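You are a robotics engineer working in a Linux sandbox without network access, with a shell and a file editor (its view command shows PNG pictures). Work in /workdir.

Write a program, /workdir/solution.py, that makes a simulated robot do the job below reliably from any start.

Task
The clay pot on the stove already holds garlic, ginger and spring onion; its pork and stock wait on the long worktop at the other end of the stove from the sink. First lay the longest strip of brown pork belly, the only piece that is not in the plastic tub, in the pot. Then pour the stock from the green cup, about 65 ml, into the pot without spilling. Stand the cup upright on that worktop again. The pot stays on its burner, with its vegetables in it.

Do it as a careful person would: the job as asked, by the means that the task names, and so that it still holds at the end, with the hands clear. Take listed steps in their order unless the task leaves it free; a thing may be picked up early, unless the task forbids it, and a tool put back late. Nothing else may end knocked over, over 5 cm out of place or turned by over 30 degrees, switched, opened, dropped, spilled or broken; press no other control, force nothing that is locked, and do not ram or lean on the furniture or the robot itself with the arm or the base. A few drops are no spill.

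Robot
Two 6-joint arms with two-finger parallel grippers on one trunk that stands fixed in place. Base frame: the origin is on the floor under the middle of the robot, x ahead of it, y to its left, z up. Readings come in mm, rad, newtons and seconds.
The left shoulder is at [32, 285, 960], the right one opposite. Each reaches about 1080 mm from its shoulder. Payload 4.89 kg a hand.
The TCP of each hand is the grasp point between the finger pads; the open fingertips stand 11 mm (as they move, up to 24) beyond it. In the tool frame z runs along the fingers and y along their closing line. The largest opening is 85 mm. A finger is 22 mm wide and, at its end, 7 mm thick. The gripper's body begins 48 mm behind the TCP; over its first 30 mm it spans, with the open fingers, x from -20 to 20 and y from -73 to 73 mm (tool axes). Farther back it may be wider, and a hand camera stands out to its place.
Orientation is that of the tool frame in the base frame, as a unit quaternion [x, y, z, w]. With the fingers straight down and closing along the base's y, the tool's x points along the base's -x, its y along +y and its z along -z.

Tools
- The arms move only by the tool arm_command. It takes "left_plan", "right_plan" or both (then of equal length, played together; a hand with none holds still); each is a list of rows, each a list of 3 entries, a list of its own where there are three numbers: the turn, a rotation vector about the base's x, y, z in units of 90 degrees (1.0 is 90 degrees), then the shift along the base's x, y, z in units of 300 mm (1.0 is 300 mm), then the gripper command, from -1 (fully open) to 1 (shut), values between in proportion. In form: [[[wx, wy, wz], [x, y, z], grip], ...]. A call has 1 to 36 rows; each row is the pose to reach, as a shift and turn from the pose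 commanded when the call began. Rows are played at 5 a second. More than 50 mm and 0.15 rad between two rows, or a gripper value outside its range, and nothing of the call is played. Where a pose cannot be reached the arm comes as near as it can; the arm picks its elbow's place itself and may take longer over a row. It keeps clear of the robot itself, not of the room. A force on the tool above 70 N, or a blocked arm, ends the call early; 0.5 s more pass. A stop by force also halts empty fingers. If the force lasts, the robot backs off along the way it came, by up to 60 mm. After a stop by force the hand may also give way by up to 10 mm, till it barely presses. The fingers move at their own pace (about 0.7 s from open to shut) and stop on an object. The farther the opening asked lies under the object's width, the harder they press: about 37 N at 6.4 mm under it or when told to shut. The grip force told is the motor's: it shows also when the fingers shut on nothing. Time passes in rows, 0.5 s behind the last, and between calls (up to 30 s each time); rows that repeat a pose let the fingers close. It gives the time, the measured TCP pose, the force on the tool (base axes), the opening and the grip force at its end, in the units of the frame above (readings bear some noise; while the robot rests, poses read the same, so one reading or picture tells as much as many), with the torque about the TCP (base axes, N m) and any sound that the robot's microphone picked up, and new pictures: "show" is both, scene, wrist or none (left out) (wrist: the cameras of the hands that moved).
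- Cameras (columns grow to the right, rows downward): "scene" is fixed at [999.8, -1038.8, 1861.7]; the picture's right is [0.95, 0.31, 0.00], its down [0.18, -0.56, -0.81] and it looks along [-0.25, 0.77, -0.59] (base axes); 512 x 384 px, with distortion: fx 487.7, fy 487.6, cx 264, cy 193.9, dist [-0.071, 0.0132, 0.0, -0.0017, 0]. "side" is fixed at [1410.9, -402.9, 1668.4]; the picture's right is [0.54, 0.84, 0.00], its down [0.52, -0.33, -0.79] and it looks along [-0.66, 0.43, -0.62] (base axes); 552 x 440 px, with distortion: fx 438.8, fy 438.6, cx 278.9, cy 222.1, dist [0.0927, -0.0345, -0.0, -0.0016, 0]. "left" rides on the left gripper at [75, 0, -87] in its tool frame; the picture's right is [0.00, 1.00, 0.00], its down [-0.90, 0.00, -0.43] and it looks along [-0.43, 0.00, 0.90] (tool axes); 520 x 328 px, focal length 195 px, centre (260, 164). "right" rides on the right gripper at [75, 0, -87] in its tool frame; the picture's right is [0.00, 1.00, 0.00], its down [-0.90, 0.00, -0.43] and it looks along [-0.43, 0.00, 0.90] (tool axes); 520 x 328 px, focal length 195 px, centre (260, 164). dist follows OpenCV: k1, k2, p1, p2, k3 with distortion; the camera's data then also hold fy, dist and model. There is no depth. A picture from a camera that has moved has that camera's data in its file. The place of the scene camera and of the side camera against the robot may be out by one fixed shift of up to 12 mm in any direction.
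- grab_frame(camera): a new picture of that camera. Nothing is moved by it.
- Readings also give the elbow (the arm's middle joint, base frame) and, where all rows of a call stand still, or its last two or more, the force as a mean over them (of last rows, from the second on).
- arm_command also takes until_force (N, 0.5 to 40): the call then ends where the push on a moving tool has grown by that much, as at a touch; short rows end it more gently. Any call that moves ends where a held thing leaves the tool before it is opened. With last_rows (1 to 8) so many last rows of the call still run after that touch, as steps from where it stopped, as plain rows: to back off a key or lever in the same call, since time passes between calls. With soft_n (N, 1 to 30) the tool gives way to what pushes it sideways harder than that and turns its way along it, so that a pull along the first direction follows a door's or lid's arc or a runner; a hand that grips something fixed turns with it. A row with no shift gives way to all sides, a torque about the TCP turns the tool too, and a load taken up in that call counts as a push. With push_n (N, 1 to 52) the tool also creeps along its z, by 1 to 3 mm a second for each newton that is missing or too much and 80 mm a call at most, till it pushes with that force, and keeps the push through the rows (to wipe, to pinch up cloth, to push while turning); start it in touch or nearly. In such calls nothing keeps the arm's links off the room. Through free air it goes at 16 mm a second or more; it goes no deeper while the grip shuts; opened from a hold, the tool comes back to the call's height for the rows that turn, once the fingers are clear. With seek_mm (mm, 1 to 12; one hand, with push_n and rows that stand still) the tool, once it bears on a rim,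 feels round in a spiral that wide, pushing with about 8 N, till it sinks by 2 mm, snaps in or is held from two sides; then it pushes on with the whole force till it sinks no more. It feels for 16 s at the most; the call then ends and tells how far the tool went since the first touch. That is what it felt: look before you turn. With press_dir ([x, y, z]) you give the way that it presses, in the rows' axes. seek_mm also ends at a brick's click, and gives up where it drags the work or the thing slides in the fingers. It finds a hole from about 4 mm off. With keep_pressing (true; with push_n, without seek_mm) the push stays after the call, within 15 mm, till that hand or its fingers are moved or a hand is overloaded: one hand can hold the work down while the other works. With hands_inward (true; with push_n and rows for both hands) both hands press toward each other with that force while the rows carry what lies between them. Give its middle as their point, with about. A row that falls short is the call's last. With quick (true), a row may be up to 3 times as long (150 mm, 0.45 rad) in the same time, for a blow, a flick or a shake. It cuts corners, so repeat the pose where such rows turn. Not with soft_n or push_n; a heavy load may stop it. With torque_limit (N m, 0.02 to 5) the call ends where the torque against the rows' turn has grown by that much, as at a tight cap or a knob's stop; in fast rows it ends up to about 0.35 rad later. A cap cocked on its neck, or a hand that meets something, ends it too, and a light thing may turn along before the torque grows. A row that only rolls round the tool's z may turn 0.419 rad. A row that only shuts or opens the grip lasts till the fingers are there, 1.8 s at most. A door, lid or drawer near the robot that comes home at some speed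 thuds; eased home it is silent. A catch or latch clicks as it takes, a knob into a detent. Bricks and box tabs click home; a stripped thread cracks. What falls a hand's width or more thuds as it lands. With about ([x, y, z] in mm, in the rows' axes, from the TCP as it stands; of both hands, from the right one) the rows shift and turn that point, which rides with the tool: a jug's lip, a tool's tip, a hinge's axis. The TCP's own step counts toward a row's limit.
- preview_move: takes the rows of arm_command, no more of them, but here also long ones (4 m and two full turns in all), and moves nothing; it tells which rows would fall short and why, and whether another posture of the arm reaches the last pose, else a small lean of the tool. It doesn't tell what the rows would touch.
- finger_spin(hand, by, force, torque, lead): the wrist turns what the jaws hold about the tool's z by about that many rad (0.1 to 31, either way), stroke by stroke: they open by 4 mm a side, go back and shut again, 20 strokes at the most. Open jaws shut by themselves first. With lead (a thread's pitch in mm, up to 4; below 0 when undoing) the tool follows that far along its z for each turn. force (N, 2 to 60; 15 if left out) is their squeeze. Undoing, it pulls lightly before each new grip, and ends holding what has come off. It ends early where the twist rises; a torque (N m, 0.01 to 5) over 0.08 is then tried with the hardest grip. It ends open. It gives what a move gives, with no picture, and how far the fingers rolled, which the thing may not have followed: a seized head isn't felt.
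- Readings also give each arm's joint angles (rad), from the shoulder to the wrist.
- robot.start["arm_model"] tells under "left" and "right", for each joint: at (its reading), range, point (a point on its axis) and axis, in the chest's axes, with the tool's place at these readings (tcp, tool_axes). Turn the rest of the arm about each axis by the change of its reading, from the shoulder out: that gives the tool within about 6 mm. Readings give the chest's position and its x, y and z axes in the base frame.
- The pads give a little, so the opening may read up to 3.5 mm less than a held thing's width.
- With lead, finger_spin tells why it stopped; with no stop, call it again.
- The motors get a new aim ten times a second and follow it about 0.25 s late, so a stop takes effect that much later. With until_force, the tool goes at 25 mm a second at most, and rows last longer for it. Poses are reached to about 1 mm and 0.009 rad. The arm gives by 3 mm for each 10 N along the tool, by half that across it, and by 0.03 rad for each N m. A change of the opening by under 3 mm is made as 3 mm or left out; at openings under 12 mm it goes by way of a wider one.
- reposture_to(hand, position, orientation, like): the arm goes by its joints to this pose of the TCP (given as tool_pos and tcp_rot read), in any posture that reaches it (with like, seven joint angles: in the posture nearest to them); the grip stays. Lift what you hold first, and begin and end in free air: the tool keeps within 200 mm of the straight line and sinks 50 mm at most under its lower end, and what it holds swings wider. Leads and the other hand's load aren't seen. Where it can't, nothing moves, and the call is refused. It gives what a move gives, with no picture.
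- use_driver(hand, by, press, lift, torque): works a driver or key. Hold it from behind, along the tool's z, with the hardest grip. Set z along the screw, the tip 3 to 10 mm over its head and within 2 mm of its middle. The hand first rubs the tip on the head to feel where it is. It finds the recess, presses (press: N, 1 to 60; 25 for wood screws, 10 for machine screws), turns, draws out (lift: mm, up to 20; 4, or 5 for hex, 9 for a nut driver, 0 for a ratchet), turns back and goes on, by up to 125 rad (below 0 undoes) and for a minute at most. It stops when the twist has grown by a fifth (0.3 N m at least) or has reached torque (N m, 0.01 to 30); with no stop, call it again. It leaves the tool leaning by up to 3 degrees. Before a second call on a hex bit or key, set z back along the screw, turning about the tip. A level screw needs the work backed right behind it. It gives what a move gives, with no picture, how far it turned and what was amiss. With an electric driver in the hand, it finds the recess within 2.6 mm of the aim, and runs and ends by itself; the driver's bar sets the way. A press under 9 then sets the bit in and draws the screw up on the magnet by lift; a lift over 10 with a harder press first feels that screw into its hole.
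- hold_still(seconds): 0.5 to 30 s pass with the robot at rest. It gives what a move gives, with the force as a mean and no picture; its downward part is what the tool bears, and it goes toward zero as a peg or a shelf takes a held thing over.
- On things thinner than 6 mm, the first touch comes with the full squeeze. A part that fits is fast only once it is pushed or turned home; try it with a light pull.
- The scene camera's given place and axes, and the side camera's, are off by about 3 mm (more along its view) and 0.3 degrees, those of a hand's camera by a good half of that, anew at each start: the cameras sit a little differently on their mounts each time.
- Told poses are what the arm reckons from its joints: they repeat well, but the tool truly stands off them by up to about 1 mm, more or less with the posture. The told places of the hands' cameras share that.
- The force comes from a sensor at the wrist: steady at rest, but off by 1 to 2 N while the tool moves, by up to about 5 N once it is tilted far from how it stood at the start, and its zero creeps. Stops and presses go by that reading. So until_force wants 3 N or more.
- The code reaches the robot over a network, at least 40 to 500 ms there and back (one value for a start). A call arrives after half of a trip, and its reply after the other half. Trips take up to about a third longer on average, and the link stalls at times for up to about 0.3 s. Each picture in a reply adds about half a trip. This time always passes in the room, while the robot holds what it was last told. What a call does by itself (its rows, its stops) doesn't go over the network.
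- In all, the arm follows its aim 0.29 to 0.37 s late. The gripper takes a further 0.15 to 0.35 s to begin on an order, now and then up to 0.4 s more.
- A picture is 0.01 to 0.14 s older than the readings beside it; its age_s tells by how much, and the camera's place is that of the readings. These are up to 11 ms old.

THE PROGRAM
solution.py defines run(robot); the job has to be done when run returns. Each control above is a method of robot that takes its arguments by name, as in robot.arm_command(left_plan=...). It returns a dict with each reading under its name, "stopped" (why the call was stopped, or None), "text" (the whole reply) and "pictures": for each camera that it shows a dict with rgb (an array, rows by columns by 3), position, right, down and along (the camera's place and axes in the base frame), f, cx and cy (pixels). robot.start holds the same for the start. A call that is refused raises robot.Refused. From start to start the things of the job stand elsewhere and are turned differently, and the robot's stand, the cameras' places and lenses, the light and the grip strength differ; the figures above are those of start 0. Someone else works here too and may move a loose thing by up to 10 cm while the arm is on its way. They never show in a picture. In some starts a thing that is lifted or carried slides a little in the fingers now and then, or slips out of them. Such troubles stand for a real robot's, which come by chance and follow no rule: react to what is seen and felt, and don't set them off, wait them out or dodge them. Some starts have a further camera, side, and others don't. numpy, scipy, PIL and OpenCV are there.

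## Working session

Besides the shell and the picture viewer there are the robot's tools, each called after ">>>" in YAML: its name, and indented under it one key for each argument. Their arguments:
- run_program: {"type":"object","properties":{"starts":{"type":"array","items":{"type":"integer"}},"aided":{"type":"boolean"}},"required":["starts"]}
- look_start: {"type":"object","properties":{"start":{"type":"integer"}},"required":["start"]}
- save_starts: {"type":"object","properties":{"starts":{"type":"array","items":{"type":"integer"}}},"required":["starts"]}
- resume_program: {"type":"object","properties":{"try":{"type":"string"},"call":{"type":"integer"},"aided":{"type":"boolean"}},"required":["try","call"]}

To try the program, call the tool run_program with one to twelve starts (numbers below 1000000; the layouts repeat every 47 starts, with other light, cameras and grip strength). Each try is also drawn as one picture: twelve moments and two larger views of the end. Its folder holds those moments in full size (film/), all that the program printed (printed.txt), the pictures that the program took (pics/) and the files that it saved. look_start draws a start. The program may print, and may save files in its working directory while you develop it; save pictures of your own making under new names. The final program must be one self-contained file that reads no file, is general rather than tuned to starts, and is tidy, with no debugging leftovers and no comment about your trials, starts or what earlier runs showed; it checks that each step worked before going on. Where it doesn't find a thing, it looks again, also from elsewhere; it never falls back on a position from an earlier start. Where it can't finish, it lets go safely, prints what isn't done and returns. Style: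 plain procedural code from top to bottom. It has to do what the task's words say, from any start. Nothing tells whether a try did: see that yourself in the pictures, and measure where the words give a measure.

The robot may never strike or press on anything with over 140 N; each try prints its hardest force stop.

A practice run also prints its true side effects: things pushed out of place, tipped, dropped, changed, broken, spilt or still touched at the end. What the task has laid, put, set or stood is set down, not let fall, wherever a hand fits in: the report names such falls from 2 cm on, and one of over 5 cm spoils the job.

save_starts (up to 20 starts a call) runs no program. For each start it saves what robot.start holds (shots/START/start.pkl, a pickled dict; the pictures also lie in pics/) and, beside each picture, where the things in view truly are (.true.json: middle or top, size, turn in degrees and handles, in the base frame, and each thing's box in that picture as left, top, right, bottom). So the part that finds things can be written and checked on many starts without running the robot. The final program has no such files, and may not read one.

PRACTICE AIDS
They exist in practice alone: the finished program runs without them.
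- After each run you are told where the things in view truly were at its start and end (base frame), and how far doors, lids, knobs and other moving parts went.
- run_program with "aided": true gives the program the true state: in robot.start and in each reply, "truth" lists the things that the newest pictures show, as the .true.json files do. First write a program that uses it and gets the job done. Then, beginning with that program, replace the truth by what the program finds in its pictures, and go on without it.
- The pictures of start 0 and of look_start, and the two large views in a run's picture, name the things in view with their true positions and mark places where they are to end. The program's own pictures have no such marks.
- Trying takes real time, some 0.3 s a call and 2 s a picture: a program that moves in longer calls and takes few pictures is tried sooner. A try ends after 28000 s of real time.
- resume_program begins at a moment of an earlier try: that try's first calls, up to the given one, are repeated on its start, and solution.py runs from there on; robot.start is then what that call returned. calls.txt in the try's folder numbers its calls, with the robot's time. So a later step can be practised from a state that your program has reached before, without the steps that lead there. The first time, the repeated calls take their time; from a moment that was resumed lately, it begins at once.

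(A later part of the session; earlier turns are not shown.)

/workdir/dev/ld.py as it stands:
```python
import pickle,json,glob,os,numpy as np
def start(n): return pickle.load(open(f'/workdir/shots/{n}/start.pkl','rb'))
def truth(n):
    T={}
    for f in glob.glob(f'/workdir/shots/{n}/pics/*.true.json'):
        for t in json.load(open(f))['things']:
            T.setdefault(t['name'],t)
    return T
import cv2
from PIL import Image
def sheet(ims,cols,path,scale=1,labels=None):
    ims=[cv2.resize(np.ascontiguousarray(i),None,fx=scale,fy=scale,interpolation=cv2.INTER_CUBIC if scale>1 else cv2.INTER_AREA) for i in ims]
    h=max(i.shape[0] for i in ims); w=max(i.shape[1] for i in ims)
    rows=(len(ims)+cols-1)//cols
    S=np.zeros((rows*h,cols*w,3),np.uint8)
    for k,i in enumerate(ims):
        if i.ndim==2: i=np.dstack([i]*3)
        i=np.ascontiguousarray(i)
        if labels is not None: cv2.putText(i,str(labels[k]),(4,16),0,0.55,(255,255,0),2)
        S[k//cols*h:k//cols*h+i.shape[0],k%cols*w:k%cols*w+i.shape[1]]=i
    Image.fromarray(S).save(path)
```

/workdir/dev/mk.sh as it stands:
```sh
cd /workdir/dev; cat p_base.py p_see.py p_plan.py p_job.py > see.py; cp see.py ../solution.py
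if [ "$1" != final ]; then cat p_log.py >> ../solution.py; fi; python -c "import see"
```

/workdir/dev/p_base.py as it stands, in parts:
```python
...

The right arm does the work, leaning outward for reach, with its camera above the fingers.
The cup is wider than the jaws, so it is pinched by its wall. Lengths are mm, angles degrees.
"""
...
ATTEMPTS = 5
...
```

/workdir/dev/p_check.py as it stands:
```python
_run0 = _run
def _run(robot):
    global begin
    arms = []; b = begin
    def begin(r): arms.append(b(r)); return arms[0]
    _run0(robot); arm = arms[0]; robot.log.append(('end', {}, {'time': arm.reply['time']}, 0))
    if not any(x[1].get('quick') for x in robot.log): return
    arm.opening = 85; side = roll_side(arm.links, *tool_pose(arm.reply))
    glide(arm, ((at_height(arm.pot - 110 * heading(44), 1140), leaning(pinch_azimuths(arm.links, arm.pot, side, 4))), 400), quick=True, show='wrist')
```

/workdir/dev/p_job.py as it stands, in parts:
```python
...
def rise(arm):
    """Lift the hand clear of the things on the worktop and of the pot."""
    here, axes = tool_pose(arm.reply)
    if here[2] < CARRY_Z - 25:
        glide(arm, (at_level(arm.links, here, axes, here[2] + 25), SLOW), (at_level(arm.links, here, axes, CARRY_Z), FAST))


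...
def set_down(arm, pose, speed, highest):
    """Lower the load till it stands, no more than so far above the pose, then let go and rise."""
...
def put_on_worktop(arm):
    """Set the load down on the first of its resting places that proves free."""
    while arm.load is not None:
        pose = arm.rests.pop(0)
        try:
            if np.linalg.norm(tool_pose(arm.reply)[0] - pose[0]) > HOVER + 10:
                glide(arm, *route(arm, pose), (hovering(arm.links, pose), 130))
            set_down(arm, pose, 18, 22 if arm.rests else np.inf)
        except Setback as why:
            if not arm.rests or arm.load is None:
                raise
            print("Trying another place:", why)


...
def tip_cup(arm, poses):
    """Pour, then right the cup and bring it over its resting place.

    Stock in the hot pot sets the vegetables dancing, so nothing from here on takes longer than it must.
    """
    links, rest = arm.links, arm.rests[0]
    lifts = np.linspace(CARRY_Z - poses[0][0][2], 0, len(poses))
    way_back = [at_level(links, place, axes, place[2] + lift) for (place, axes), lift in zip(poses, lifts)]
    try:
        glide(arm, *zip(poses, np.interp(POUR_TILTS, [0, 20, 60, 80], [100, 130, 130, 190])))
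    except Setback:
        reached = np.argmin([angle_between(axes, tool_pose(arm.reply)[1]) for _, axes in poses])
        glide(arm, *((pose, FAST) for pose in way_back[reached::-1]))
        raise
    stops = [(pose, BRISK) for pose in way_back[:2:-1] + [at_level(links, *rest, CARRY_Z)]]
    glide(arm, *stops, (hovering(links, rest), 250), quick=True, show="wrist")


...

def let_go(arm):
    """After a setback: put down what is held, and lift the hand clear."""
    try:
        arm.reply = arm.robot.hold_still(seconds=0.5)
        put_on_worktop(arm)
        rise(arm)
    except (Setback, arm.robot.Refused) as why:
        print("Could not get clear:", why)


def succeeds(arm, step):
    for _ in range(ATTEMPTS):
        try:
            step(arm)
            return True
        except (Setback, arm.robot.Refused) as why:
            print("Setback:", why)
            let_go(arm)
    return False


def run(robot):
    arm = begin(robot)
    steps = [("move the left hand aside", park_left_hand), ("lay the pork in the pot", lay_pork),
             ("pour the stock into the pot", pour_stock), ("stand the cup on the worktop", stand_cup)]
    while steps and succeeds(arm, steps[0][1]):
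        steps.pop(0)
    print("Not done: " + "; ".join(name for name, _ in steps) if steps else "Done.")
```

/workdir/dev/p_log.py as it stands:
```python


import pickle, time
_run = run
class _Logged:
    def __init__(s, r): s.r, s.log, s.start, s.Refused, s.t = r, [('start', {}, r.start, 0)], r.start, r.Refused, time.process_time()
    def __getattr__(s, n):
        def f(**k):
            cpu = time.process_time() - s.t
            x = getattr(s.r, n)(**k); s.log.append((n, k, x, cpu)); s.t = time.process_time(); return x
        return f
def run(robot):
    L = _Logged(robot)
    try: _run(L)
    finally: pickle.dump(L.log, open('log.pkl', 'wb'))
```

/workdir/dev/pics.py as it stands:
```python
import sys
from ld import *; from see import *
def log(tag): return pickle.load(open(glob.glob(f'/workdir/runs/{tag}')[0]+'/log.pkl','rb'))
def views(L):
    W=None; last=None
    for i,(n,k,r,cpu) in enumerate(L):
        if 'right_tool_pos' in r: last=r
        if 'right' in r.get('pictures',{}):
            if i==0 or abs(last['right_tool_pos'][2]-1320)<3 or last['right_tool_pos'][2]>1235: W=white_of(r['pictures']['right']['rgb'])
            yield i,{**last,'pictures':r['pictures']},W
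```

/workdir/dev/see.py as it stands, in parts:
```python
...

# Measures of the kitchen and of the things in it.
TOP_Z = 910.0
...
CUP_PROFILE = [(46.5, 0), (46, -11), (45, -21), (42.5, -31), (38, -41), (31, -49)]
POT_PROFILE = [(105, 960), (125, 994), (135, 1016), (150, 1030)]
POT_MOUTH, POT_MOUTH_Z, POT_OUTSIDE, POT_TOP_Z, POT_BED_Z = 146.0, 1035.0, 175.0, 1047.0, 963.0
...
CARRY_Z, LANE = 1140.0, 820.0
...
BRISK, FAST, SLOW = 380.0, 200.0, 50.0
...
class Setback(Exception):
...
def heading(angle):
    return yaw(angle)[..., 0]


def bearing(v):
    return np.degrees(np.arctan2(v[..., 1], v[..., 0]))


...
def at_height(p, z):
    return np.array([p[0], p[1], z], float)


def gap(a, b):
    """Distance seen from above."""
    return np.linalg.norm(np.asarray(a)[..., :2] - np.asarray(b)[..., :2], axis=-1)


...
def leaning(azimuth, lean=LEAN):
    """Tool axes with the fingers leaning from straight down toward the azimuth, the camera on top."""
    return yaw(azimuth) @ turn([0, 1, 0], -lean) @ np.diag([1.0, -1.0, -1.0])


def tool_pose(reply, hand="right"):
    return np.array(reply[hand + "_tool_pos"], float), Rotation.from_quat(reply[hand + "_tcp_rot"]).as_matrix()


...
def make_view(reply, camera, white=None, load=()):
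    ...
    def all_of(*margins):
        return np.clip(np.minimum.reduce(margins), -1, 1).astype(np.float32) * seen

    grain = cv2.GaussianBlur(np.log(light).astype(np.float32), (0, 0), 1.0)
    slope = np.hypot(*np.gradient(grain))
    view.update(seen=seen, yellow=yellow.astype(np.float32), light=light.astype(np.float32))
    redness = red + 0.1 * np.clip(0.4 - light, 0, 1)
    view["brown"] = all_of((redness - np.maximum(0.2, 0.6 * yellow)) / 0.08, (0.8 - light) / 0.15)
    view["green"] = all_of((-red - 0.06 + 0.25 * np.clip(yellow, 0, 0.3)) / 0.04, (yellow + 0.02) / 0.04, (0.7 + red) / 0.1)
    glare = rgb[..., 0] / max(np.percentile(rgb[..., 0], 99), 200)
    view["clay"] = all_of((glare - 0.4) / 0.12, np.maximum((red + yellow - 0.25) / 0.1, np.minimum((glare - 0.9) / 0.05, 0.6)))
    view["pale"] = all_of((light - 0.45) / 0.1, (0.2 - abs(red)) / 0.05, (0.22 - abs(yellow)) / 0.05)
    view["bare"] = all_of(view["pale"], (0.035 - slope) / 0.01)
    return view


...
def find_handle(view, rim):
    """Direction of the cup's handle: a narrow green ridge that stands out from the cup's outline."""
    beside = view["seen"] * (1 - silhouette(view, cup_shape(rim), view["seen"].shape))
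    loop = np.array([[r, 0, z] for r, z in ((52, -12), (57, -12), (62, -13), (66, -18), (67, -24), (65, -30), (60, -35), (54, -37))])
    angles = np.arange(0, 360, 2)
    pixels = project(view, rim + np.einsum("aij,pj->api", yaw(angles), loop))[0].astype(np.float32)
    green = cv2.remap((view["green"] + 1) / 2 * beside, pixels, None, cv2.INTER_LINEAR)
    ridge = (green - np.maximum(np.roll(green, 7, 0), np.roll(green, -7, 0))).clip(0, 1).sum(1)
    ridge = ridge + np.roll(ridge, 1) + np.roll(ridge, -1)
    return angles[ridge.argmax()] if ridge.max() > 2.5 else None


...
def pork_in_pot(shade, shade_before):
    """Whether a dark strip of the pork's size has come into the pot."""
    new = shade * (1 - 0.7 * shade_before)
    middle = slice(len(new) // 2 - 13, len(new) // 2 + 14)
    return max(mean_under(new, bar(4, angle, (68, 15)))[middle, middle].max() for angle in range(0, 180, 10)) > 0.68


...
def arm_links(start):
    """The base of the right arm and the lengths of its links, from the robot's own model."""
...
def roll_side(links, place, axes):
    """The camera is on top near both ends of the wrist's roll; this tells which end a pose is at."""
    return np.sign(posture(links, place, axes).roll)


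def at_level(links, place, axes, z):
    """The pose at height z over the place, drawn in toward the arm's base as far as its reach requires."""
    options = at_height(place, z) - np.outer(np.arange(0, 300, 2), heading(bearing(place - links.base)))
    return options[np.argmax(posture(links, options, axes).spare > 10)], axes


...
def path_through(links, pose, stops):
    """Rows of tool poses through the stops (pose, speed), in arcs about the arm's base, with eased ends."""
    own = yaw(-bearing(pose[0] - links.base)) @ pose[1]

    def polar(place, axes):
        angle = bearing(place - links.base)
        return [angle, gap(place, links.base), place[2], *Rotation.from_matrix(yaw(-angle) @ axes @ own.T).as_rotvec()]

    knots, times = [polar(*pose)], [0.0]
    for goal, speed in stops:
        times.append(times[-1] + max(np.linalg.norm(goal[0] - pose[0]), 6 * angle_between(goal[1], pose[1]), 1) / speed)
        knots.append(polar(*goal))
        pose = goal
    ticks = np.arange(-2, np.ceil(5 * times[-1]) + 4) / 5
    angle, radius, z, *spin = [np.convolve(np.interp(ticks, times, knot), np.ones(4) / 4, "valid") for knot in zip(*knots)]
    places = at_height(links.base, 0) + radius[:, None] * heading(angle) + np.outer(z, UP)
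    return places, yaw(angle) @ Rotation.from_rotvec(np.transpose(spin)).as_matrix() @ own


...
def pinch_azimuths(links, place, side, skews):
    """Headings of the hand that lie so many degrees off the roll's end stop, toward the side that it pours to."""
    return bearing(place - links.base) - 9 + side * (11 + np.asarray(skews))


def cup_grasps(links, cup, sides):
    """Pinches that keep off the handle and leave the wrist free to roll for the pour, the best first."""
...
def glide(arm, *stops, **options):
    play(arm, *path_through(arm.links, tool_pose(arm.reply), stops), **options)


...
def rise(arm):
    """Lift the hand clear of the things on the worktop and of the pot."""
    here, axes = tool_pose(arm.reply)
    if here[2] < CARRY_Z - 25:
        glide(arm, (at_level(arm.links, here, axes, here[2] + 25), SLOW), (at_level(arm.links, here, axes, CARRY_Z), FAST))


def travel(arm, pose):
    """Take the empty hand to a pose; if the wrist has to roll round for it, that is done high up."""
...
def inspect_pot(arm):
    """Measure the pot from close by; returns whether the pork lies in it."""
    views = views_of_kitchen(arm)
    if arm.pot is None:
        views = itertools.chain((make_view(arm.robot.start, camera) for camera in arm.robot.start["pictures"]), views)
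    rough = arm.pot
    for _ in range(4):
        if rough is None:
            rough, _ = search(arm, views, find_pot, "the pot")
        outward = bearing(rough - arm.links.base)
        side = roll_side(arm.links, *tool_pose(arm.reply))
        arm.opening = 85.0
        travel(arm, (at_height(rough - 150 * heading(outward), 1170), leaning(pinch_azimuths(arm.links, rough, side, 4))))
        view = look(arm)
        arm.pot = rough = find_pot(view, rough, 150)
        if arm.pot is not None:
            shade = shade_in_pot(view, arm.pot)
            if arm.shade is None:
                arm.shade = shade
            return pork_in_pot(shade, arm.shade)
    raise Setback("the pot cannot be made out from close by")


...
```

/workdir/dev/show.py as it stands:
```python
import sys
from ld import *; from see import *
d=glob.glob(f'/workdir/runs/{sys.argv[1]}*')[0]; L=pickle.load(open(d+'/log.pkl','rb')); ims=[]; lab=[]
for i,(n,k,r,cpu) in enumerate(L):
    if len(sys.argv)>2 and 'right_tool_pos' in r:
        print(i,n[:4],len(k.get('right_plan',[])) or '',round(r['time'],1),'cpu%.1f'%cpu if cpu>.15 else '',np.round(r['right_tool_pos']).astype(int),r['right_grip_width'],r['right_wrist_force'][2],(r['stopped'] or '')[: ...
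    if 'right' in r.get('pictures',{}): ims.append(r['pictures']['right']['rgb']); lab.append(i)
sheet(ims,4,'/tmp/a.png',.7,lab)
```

```bash
cd /workdir/dev && sed -i 's/for angle in range(0, 180, 10)) > 0.68/for angle in range(0, 180, 10)) > 0.55/' p_see.py && sh mk.sh && cat > x_paths.py <<'EOF'

_plan_pour, _moved, _n = plan_pour, pot_has_moved, [0]
def plan_pour(links, pot, side):
    far = gap(pot, links.base) > 990
    return None if side == 1 and not far else _plan_pour(links, pot, side)
def pot_has_moved(arm):
    _n[0] += 1
    return (_n[0] == 2 and gap(arm.pot, arm.links.base) > 990) or _moved(arm)
EOF
cat see.py x_paths.py p_log.py > ../solution.py; python - <<'EOF'
from pics import *
l=arm_links(start(0))
for n in (12,13,1):
    T=truth(n); pot=np.array(T['clay pot']['centre']); c=T['green cup']; rim=at_height(np.array(c['centre'])-12*heading(c['yaw']),961)
    print(n,[plan_pour(l,pot,s) is not None for s in (1,-1)],[len(cup_grasps(l,(rim,c['yaw']),[s])) for s in (1,-1)])
EOF
```

```text
12 [True, True] [12, 7]
13 [True, True] [20, 17]
1 [True, False] [2, 0]
```

>>> run_program:
  starts: [12,13]
  aided: true

```text
start 12: the program ran to its end; ended at 105 s after 49 calls; force stops 0; side effects: none; picture: runs/023_start12/film.png
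truly, at the start (base frame, mm): long pork belly strip middle [730.0, -190.0, 934.0], turned 86.0 degrees; clay pot middle [742.0, 248.0, 993.0], turned -135.0 degrees; green cup middle [973.0, -207.0, 935.0], turned 127.0 degrees; worktop top [615.0, -700.0, 910.0], turned -135.0 degrees
truly, at the end (base frame, mm): long pork belly strip middle [739.0, 246.0, 980.0], turned 136.0 degrees; clay pot middle [742.0, 248.0, 993.0], turned -135.0 degrees; green cup middle [779.0, -113.0, 935.0], turned 137.0 degrees; worktop top [615.0, -700.0, 910.0], turned -135.0 degrees; peeled chestnut middle [884.0, -30.0, 963.0], turned 111.0 degrees; peeled chestnut middle [888.0, -55.0, 952.0], turned 127.0 degrees; peeled chestnut middle [875.0, -7.0, 944.0], turned 51.0 degrees; peeled chestnut middle [906.0, -18.0, 973.0], turned 46.0 degrees; peeled chestnut middle [883.0, -36.0, 940.0], turned -118.0 degrees; peeled chestnut middle [913.0, -52.0, 966.0], turned -140.0 degrees; peeled chestnut middle [918.0, -74.0, 962.0], turned 118.0 degrees; peeled chestnut middle [906.0, -13.0, 952.0], turned 51.0 degrees; peeled chestnut middle [894.0, 12.0, 942.0], turned -53.0 degrees; peeled chestnut middle [908.0, 13.0, 959.0], turned 110.0 degrees; peeled chestnut middle [922.0, 4.0, 973.0], turned -8.0 degrees; peeled chestnut middle [912.0, -67.0, 944.0], turned -71.0 degrees
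Done.

start 13: the program ran to its end; ended at 134 s after 54 calls; force stops 0; side effects: none; picture: runs/023_start13/film.png
truly, at the start (base frame, mm): long pork belly strip middle [656.0, -289.0, 934.0], turned -135.0 degrees; clay pot middle [778.0, 283.0, 993.0], turned -135.0 degrees; green cup middle [796.0, -133.0, 935.0], turned -177.0 degrees; worktop top [651.0, -665.0, 910.0], turned -135.0 degrees
truly, at the end (base frame, mm): long pork belly strip middle [779.0, 285.0, 980.0], turned -41.0 degrees; clay pot middle [778.0, 283.0, 993.0], turned -135.0 degrees; green cup middle [816.0, -80.0, 935.0], turned -171.0 degrees; small white bowl middle [923.0, -241.0, 931.0], turned -135.0 degrees; sugar spoon middle [874.0, -341.0, 951.0], turned -70.0 degrees; sugar jar middle [865.0, -322.0, 937.0], turned -135.0 degrees; peeled chestnut middle [923.0, -19.0, 952.0], turned 127.0 degrees; peeled chestnut middle [954.0, -39.0, 962.0], turned 118.0 degrees; sauce dish middle [801.0, -359.0, 923.0], turned -135.0 degrees; peeled chestnut middle [919.0, 5.0, 963.0], turned 111.0 degrees; peeled chestnut middle [949.0, -17.0, 966.0], turned -140.0 degrees; peeled chestnut middle [948.0, -32.0, 944.0], turned -71.0 degrees; peeled chestnut middle [918.0, -1.0, 940.0], turned -118.0 degrees; peeled chestnut middle [941.0, 17.0, 973.0], turned 46.0 degrees; peeled chestnut middle [954.0, -5.0, 948.0], turned 79.0 degrees; peeled chestnut middle [910.0, 29.0, 944.0], turned 51.0 degrees
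truly, parts that move: cutlery drawer slides from 0 (shut) to 420 (open) mm: 0 at the start, 0 to 0 on the way, 0 at the end
Setback: the pot has been moved
Done.
```

View /workdir/runs/023_start12/film.png

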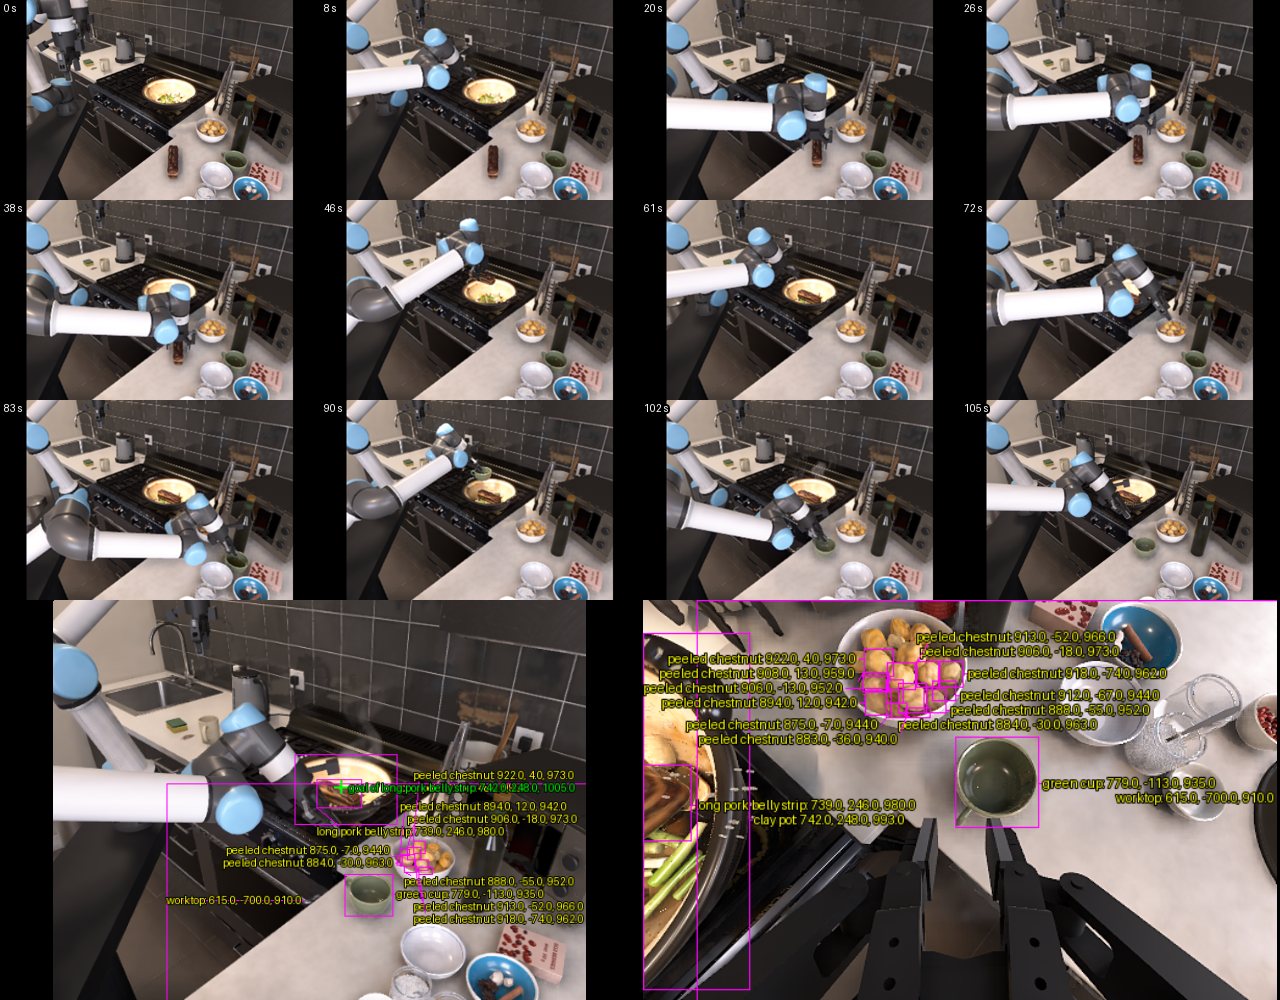

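```bash
cd /workdir/dev; python show.py 023_start12 v | tail -22
```

```text
17 arm_ 4 29.9  [ 757 -103 1143] 75.3 0.0 
19 arm_ 7 32.4 cpu0.2 [ 756 -122 1013] 75.3 0.6 
21 arm_ 5 34.2  [ 757 -121  999] 75.3 0.1 
22 arm_ 13 37.5  [ 757 -121  943] 75.3 0.1 
24 arm_ 2 40.0  [ 757 -120  943] 38.8 2.7 
25 arm_ 24 45.5  [ 696  205 1138] 38.8 -2.6 
27 arm_ 9 48.1  [ 730  239 1032] 38.8 -1.8 
28 arm_ 31 53.3  [734 243 993] 38.8 -1.4 stopped in row 23 (right hand): the force on the tool change
29 arm_ 10 56.6  [ 697  198 1142] 58.0 -0.4 
30 arm_ 18 60.9  [ 638  147 1170] 84.9 0.1 
32 arm_ 15 64.9 cpu0.2 [ 507 -276 1320] 84.9 0.9 
34 repo  72.3 cpu0.2 [ 864 -137 1140] 84.9 1.6 
35 arm_ 4 73.8  [ 864 -137 1120] 25.7 1.5 
37 arm_ 7 76.1  [ 942 -162 1017] 25.7 2.1 
39 arm_ 5 77.9  [ 951 -165 1006] 25.7 1.3 
40 arm_ 13 81.2  [ 984 -174  964] 25.7 2.4 
42 arm_ 2 83.1  [ 984 -174  963] 7.8 2.7 
43 arm_ 29 89.7  [ 683  311 1140] 7.8 -1.7 
45 arm_ 27 96.0  [ 734  220 1168] 7.8 -1.3 
46 arm_ 17 100.1  [782 -80 982] 7.8 0.3 
47 arm_ 14 102.1  [783 -80 965] 7.8 0.9 stopped in row 7 (right hand): the force on the tool changed
48 arm_ 10 105.2  [ 704  -63 1096] 26.4 0.9 
```

```bash
cd /workdir/dev && python - <<'EOF'
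s=open('p_job.py').read()
s=s.replace('''        pose = arm.rests.pop(0)
        try:''','''        pose, *others = arm.rests
        try:''')
s=s.replace('''            set_down(arm, pose, 18, 22 if arm.rests else np.inf)
        except Setback as why:
            if not arm.rests or arm.load is None:
                raise
            print("Trying another place:", why)
''','''            set_down(arm, pose, 18, 22 if others else np.inf)
        except Setback as why:
            if not others or arm.load is None:
                raise
            print("Trying another place:", why)
            arm.rests = others
''')
s=s.replace('''    """Pour, then right the cup and bring it over its resting place.

    Stock in the hot pot sets the vegetables dancing, so nothing from here on takes longer than it must.
    """
''','''    """Pour, then right the cup and bring it briskly out of the heat, to just above its resting place."""
''')
a=s.index('def let_go'); b=s.index('def run(')
s=s[:a]+'''def let_go(arm):
    """After a setback: put down what is held and lift the hand clear. Returns whether that worked."""
    for _ in range(ATTEMPTS):
        try:
            arm.reply = arm.robot.hold_still(seconds=0.5)
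            put_on_worktop(arm)
            rise(arm)
            return True
        except (Setback, arm.robot.Refused) as why:
            print("Could not get clear:", why)
    return False


def succeeds(arm, step):
    for _ in range(ATTEMPTS):
        try:
            step(arm)
            return True
        except (Setback, arm.robot.Refused) as why:
            print("Setback:", why)
            if not let_go(arm):
                break
    return False


'''+s[b:]
open('p_job.py','w').write(s)
s=open('p_base.py').read()
s=s.replace('''The right arm does the work, leaning outward for reach, with its camera above the fingers.
The cup is wider than the jaws, so it is pinched by its wall. Lengths are mm, angles degrees.''','''The right arm does the work and finds the things with its hand camera. It takes the strip across its middle;
the cup is wider than the jaws, so it is pinched by its wall. Lengths are mm, angles degrees.''')
open('p_base.py','w').write(s)
EOF
sh mk.sh final; python -m pyflakes ../solution.py 2>&1 | head; python - <<'EOF'
import ast,re
s=open('/workdir/solution.py').read(); t=ast.parse(s)
names=[n.name for n in t.body if isinstance(n,(ast.FunctionDef,ast.ClassDef))]+[x.id for n in t.body if isinstance(n,ast.Assign) for x in ast.walk(n.targets[0]) if isinstance(x,ast.Name)]
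print('unused',[n for n in names if len(re.findall(r'\b'+n+r'\b',s))<2])
for f in t.body:
    if isinstance(f,ast.FunctionDef):
        st={x.id for x in ast.walk(f) if isinstance(x,ast.Name) and isinstance(x.ctx,ast.Store)}|{a.arg for a in f.args.args}
        ld={x.id for x in ast.walk(f) if isinstance(x,ast.Name) and isinstance(x.ctx,ast.Load)}
        if st-ld-{'_'}: print(f.name,st-ld)
print([(i+1,len(l)) for i,l in enumerate(s.splitlines()) if len(l)>120], len(s.splitlines()))
EOF
```

```text
python3.13: No module named pyflakes
unused ['run']
[(159, 124), (161, 127), (288, 133), (416, 123), (565, 123), (730, 122)] 863
```

```bash
cd /workdir/dev && python - <<'EOF'
def sub(f,a,b):
    s=open(f).read(); assert a in s,a; open(f,'w').write(s.replace(a,b))
sub('p_see.py','''    view["green"] = all_of((-red - 0.06 + 0.25 * np.clip(yellow, 0, 0.3)) / 0.04, (yellow + 0.02) / 0.04, (0.7 + red) / 0.1)
''','''    greenness = -red + 0.25 * np.clip(yellow, 0, 0.3)
    view["green"] = all_of((greenness - 0.06) / 0.04, (yellow + 0.02) / 0.04, (0.7 + red) / 0.1)
''')
sub('p_see.py','''    view["clay"] = all_of((glare - 0.4) / 0.12, np.maximum((red + yellow - 0.25) / 0.1, np.minimum((glare - 0.9) / 0.05, 0.6)))
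''','''    washed_out = np.minimum((glare - 0.9) / 0.05, 0.6)
    view["clay"] = all_of((glare - 0.4) / 0.12, np.maximum((red + yellow - 0.25) / 0.1, washed_out))
''')
sub('p_see.py','''    loop = np.array([[r, 0, z] for r, z in ((52, -12), (57, -12), (62, -13), (66, -18), (67, -24), (65, -30), (60, -35), (54, -37))])
''','''    loop = np.array([[radius, 0, z] for radius, z in HANDLE_PROFILE])
''')
sub('p_base.py','''POT_PROFILE =''','''HANDLE_PROFILE = [(52, -12), (57, -12), (62, -13), (66, -18), (67, -24), (65, -30), (60, -35), (54, -37)]
POT_PROFILE =''')
sub('p_base.py','''# Measures of the kitchen and of the things in it.''','''# Measures of the kitchen and of the things in it; a profile lists radius and height.''')
sub('p_plan.py','''    angle, radius, z, *spin = [np.convolve(np.interp(ticks, times, knot), np.ones(4) / 4, "valid") for knot in zip(*knots)]
''','''    tracks = [np.interp(ticks, times, knot) for knot in zip(*knots)]
    angle, radius, z, *spin = [np.convolve(track, np.ones(4) / 4, "valid") for track in tracks]
''')
sub('p_job.py','''        glide(arm, (at_level(arm.links, here, axes, here[2] + 25), SLOW), (at_level(arm.links, here, axes, CARRY_Z), FAST))
''','''        glide(arm, *((at_level(arm.links, here, axes, z), speed) for z, speed in ((here[2] + 25, SLOW), (CARRY_Z, FAST))))
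''')
sub('p_job.py','''        glide(arm, *((at_level(arm.links, here, axes, z), speed) for z, speed in ((here[2] + 25, SLOW), (CARRY_Z, FAST))))
''','''        low, high = (at_level(arm.links, here, axes, z) for z in (here[2] + 25, CARRY_Z))
        glide(arm, (low, SLOW), (high, FAST))
''')
sub('p_job.py','''        outward = bearing(rough - arm.links.base)
        side = roll_side(arm.links, *tool_pose(arm.reply))
        arm.opening = 85.0
        travel(arm, (at_height(rough - 150 * heading(outward), 1170), leaning(pinch_azimuths(arm.links, rough, side, 4))))
''','''        place = at_height(rough - 150 * heading(bearing(rough - arm.links.base)), 1170)
        side = roll_side(arm.links, *tool_pose(arm.reply))
        arm.opening = 85.0
        travel(arm, (place, leaning(pinch_azimuths(arm.links, rough, side, 4))))
''')
EOF
sh mk.sh final; awk 'length>120' ../solution.py; mkdir -p bak2; cp p_*.py bak2/; cat see.py p_log.py p_check.py > ../solution.py; python -c "
used=[95,101,107,114,119,130,135,138,141,143,146,149,151,152,155,160,169,172,181,186]
done=[4,36,14,40,31,41,12,13,8,0,11,5]
print([188+n for n in range(47) if n not in done])"
```

```text
[189, 190, 191, 194, 195, 197, 198, 203, 204, 205, 206, 207, 208, 209, 210, 211, 212, 213, 214, 215, 216, 217, 218, 220, 221, 222, 223, 225, 226, 227, 230, 231, 232, 233, 234]
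```

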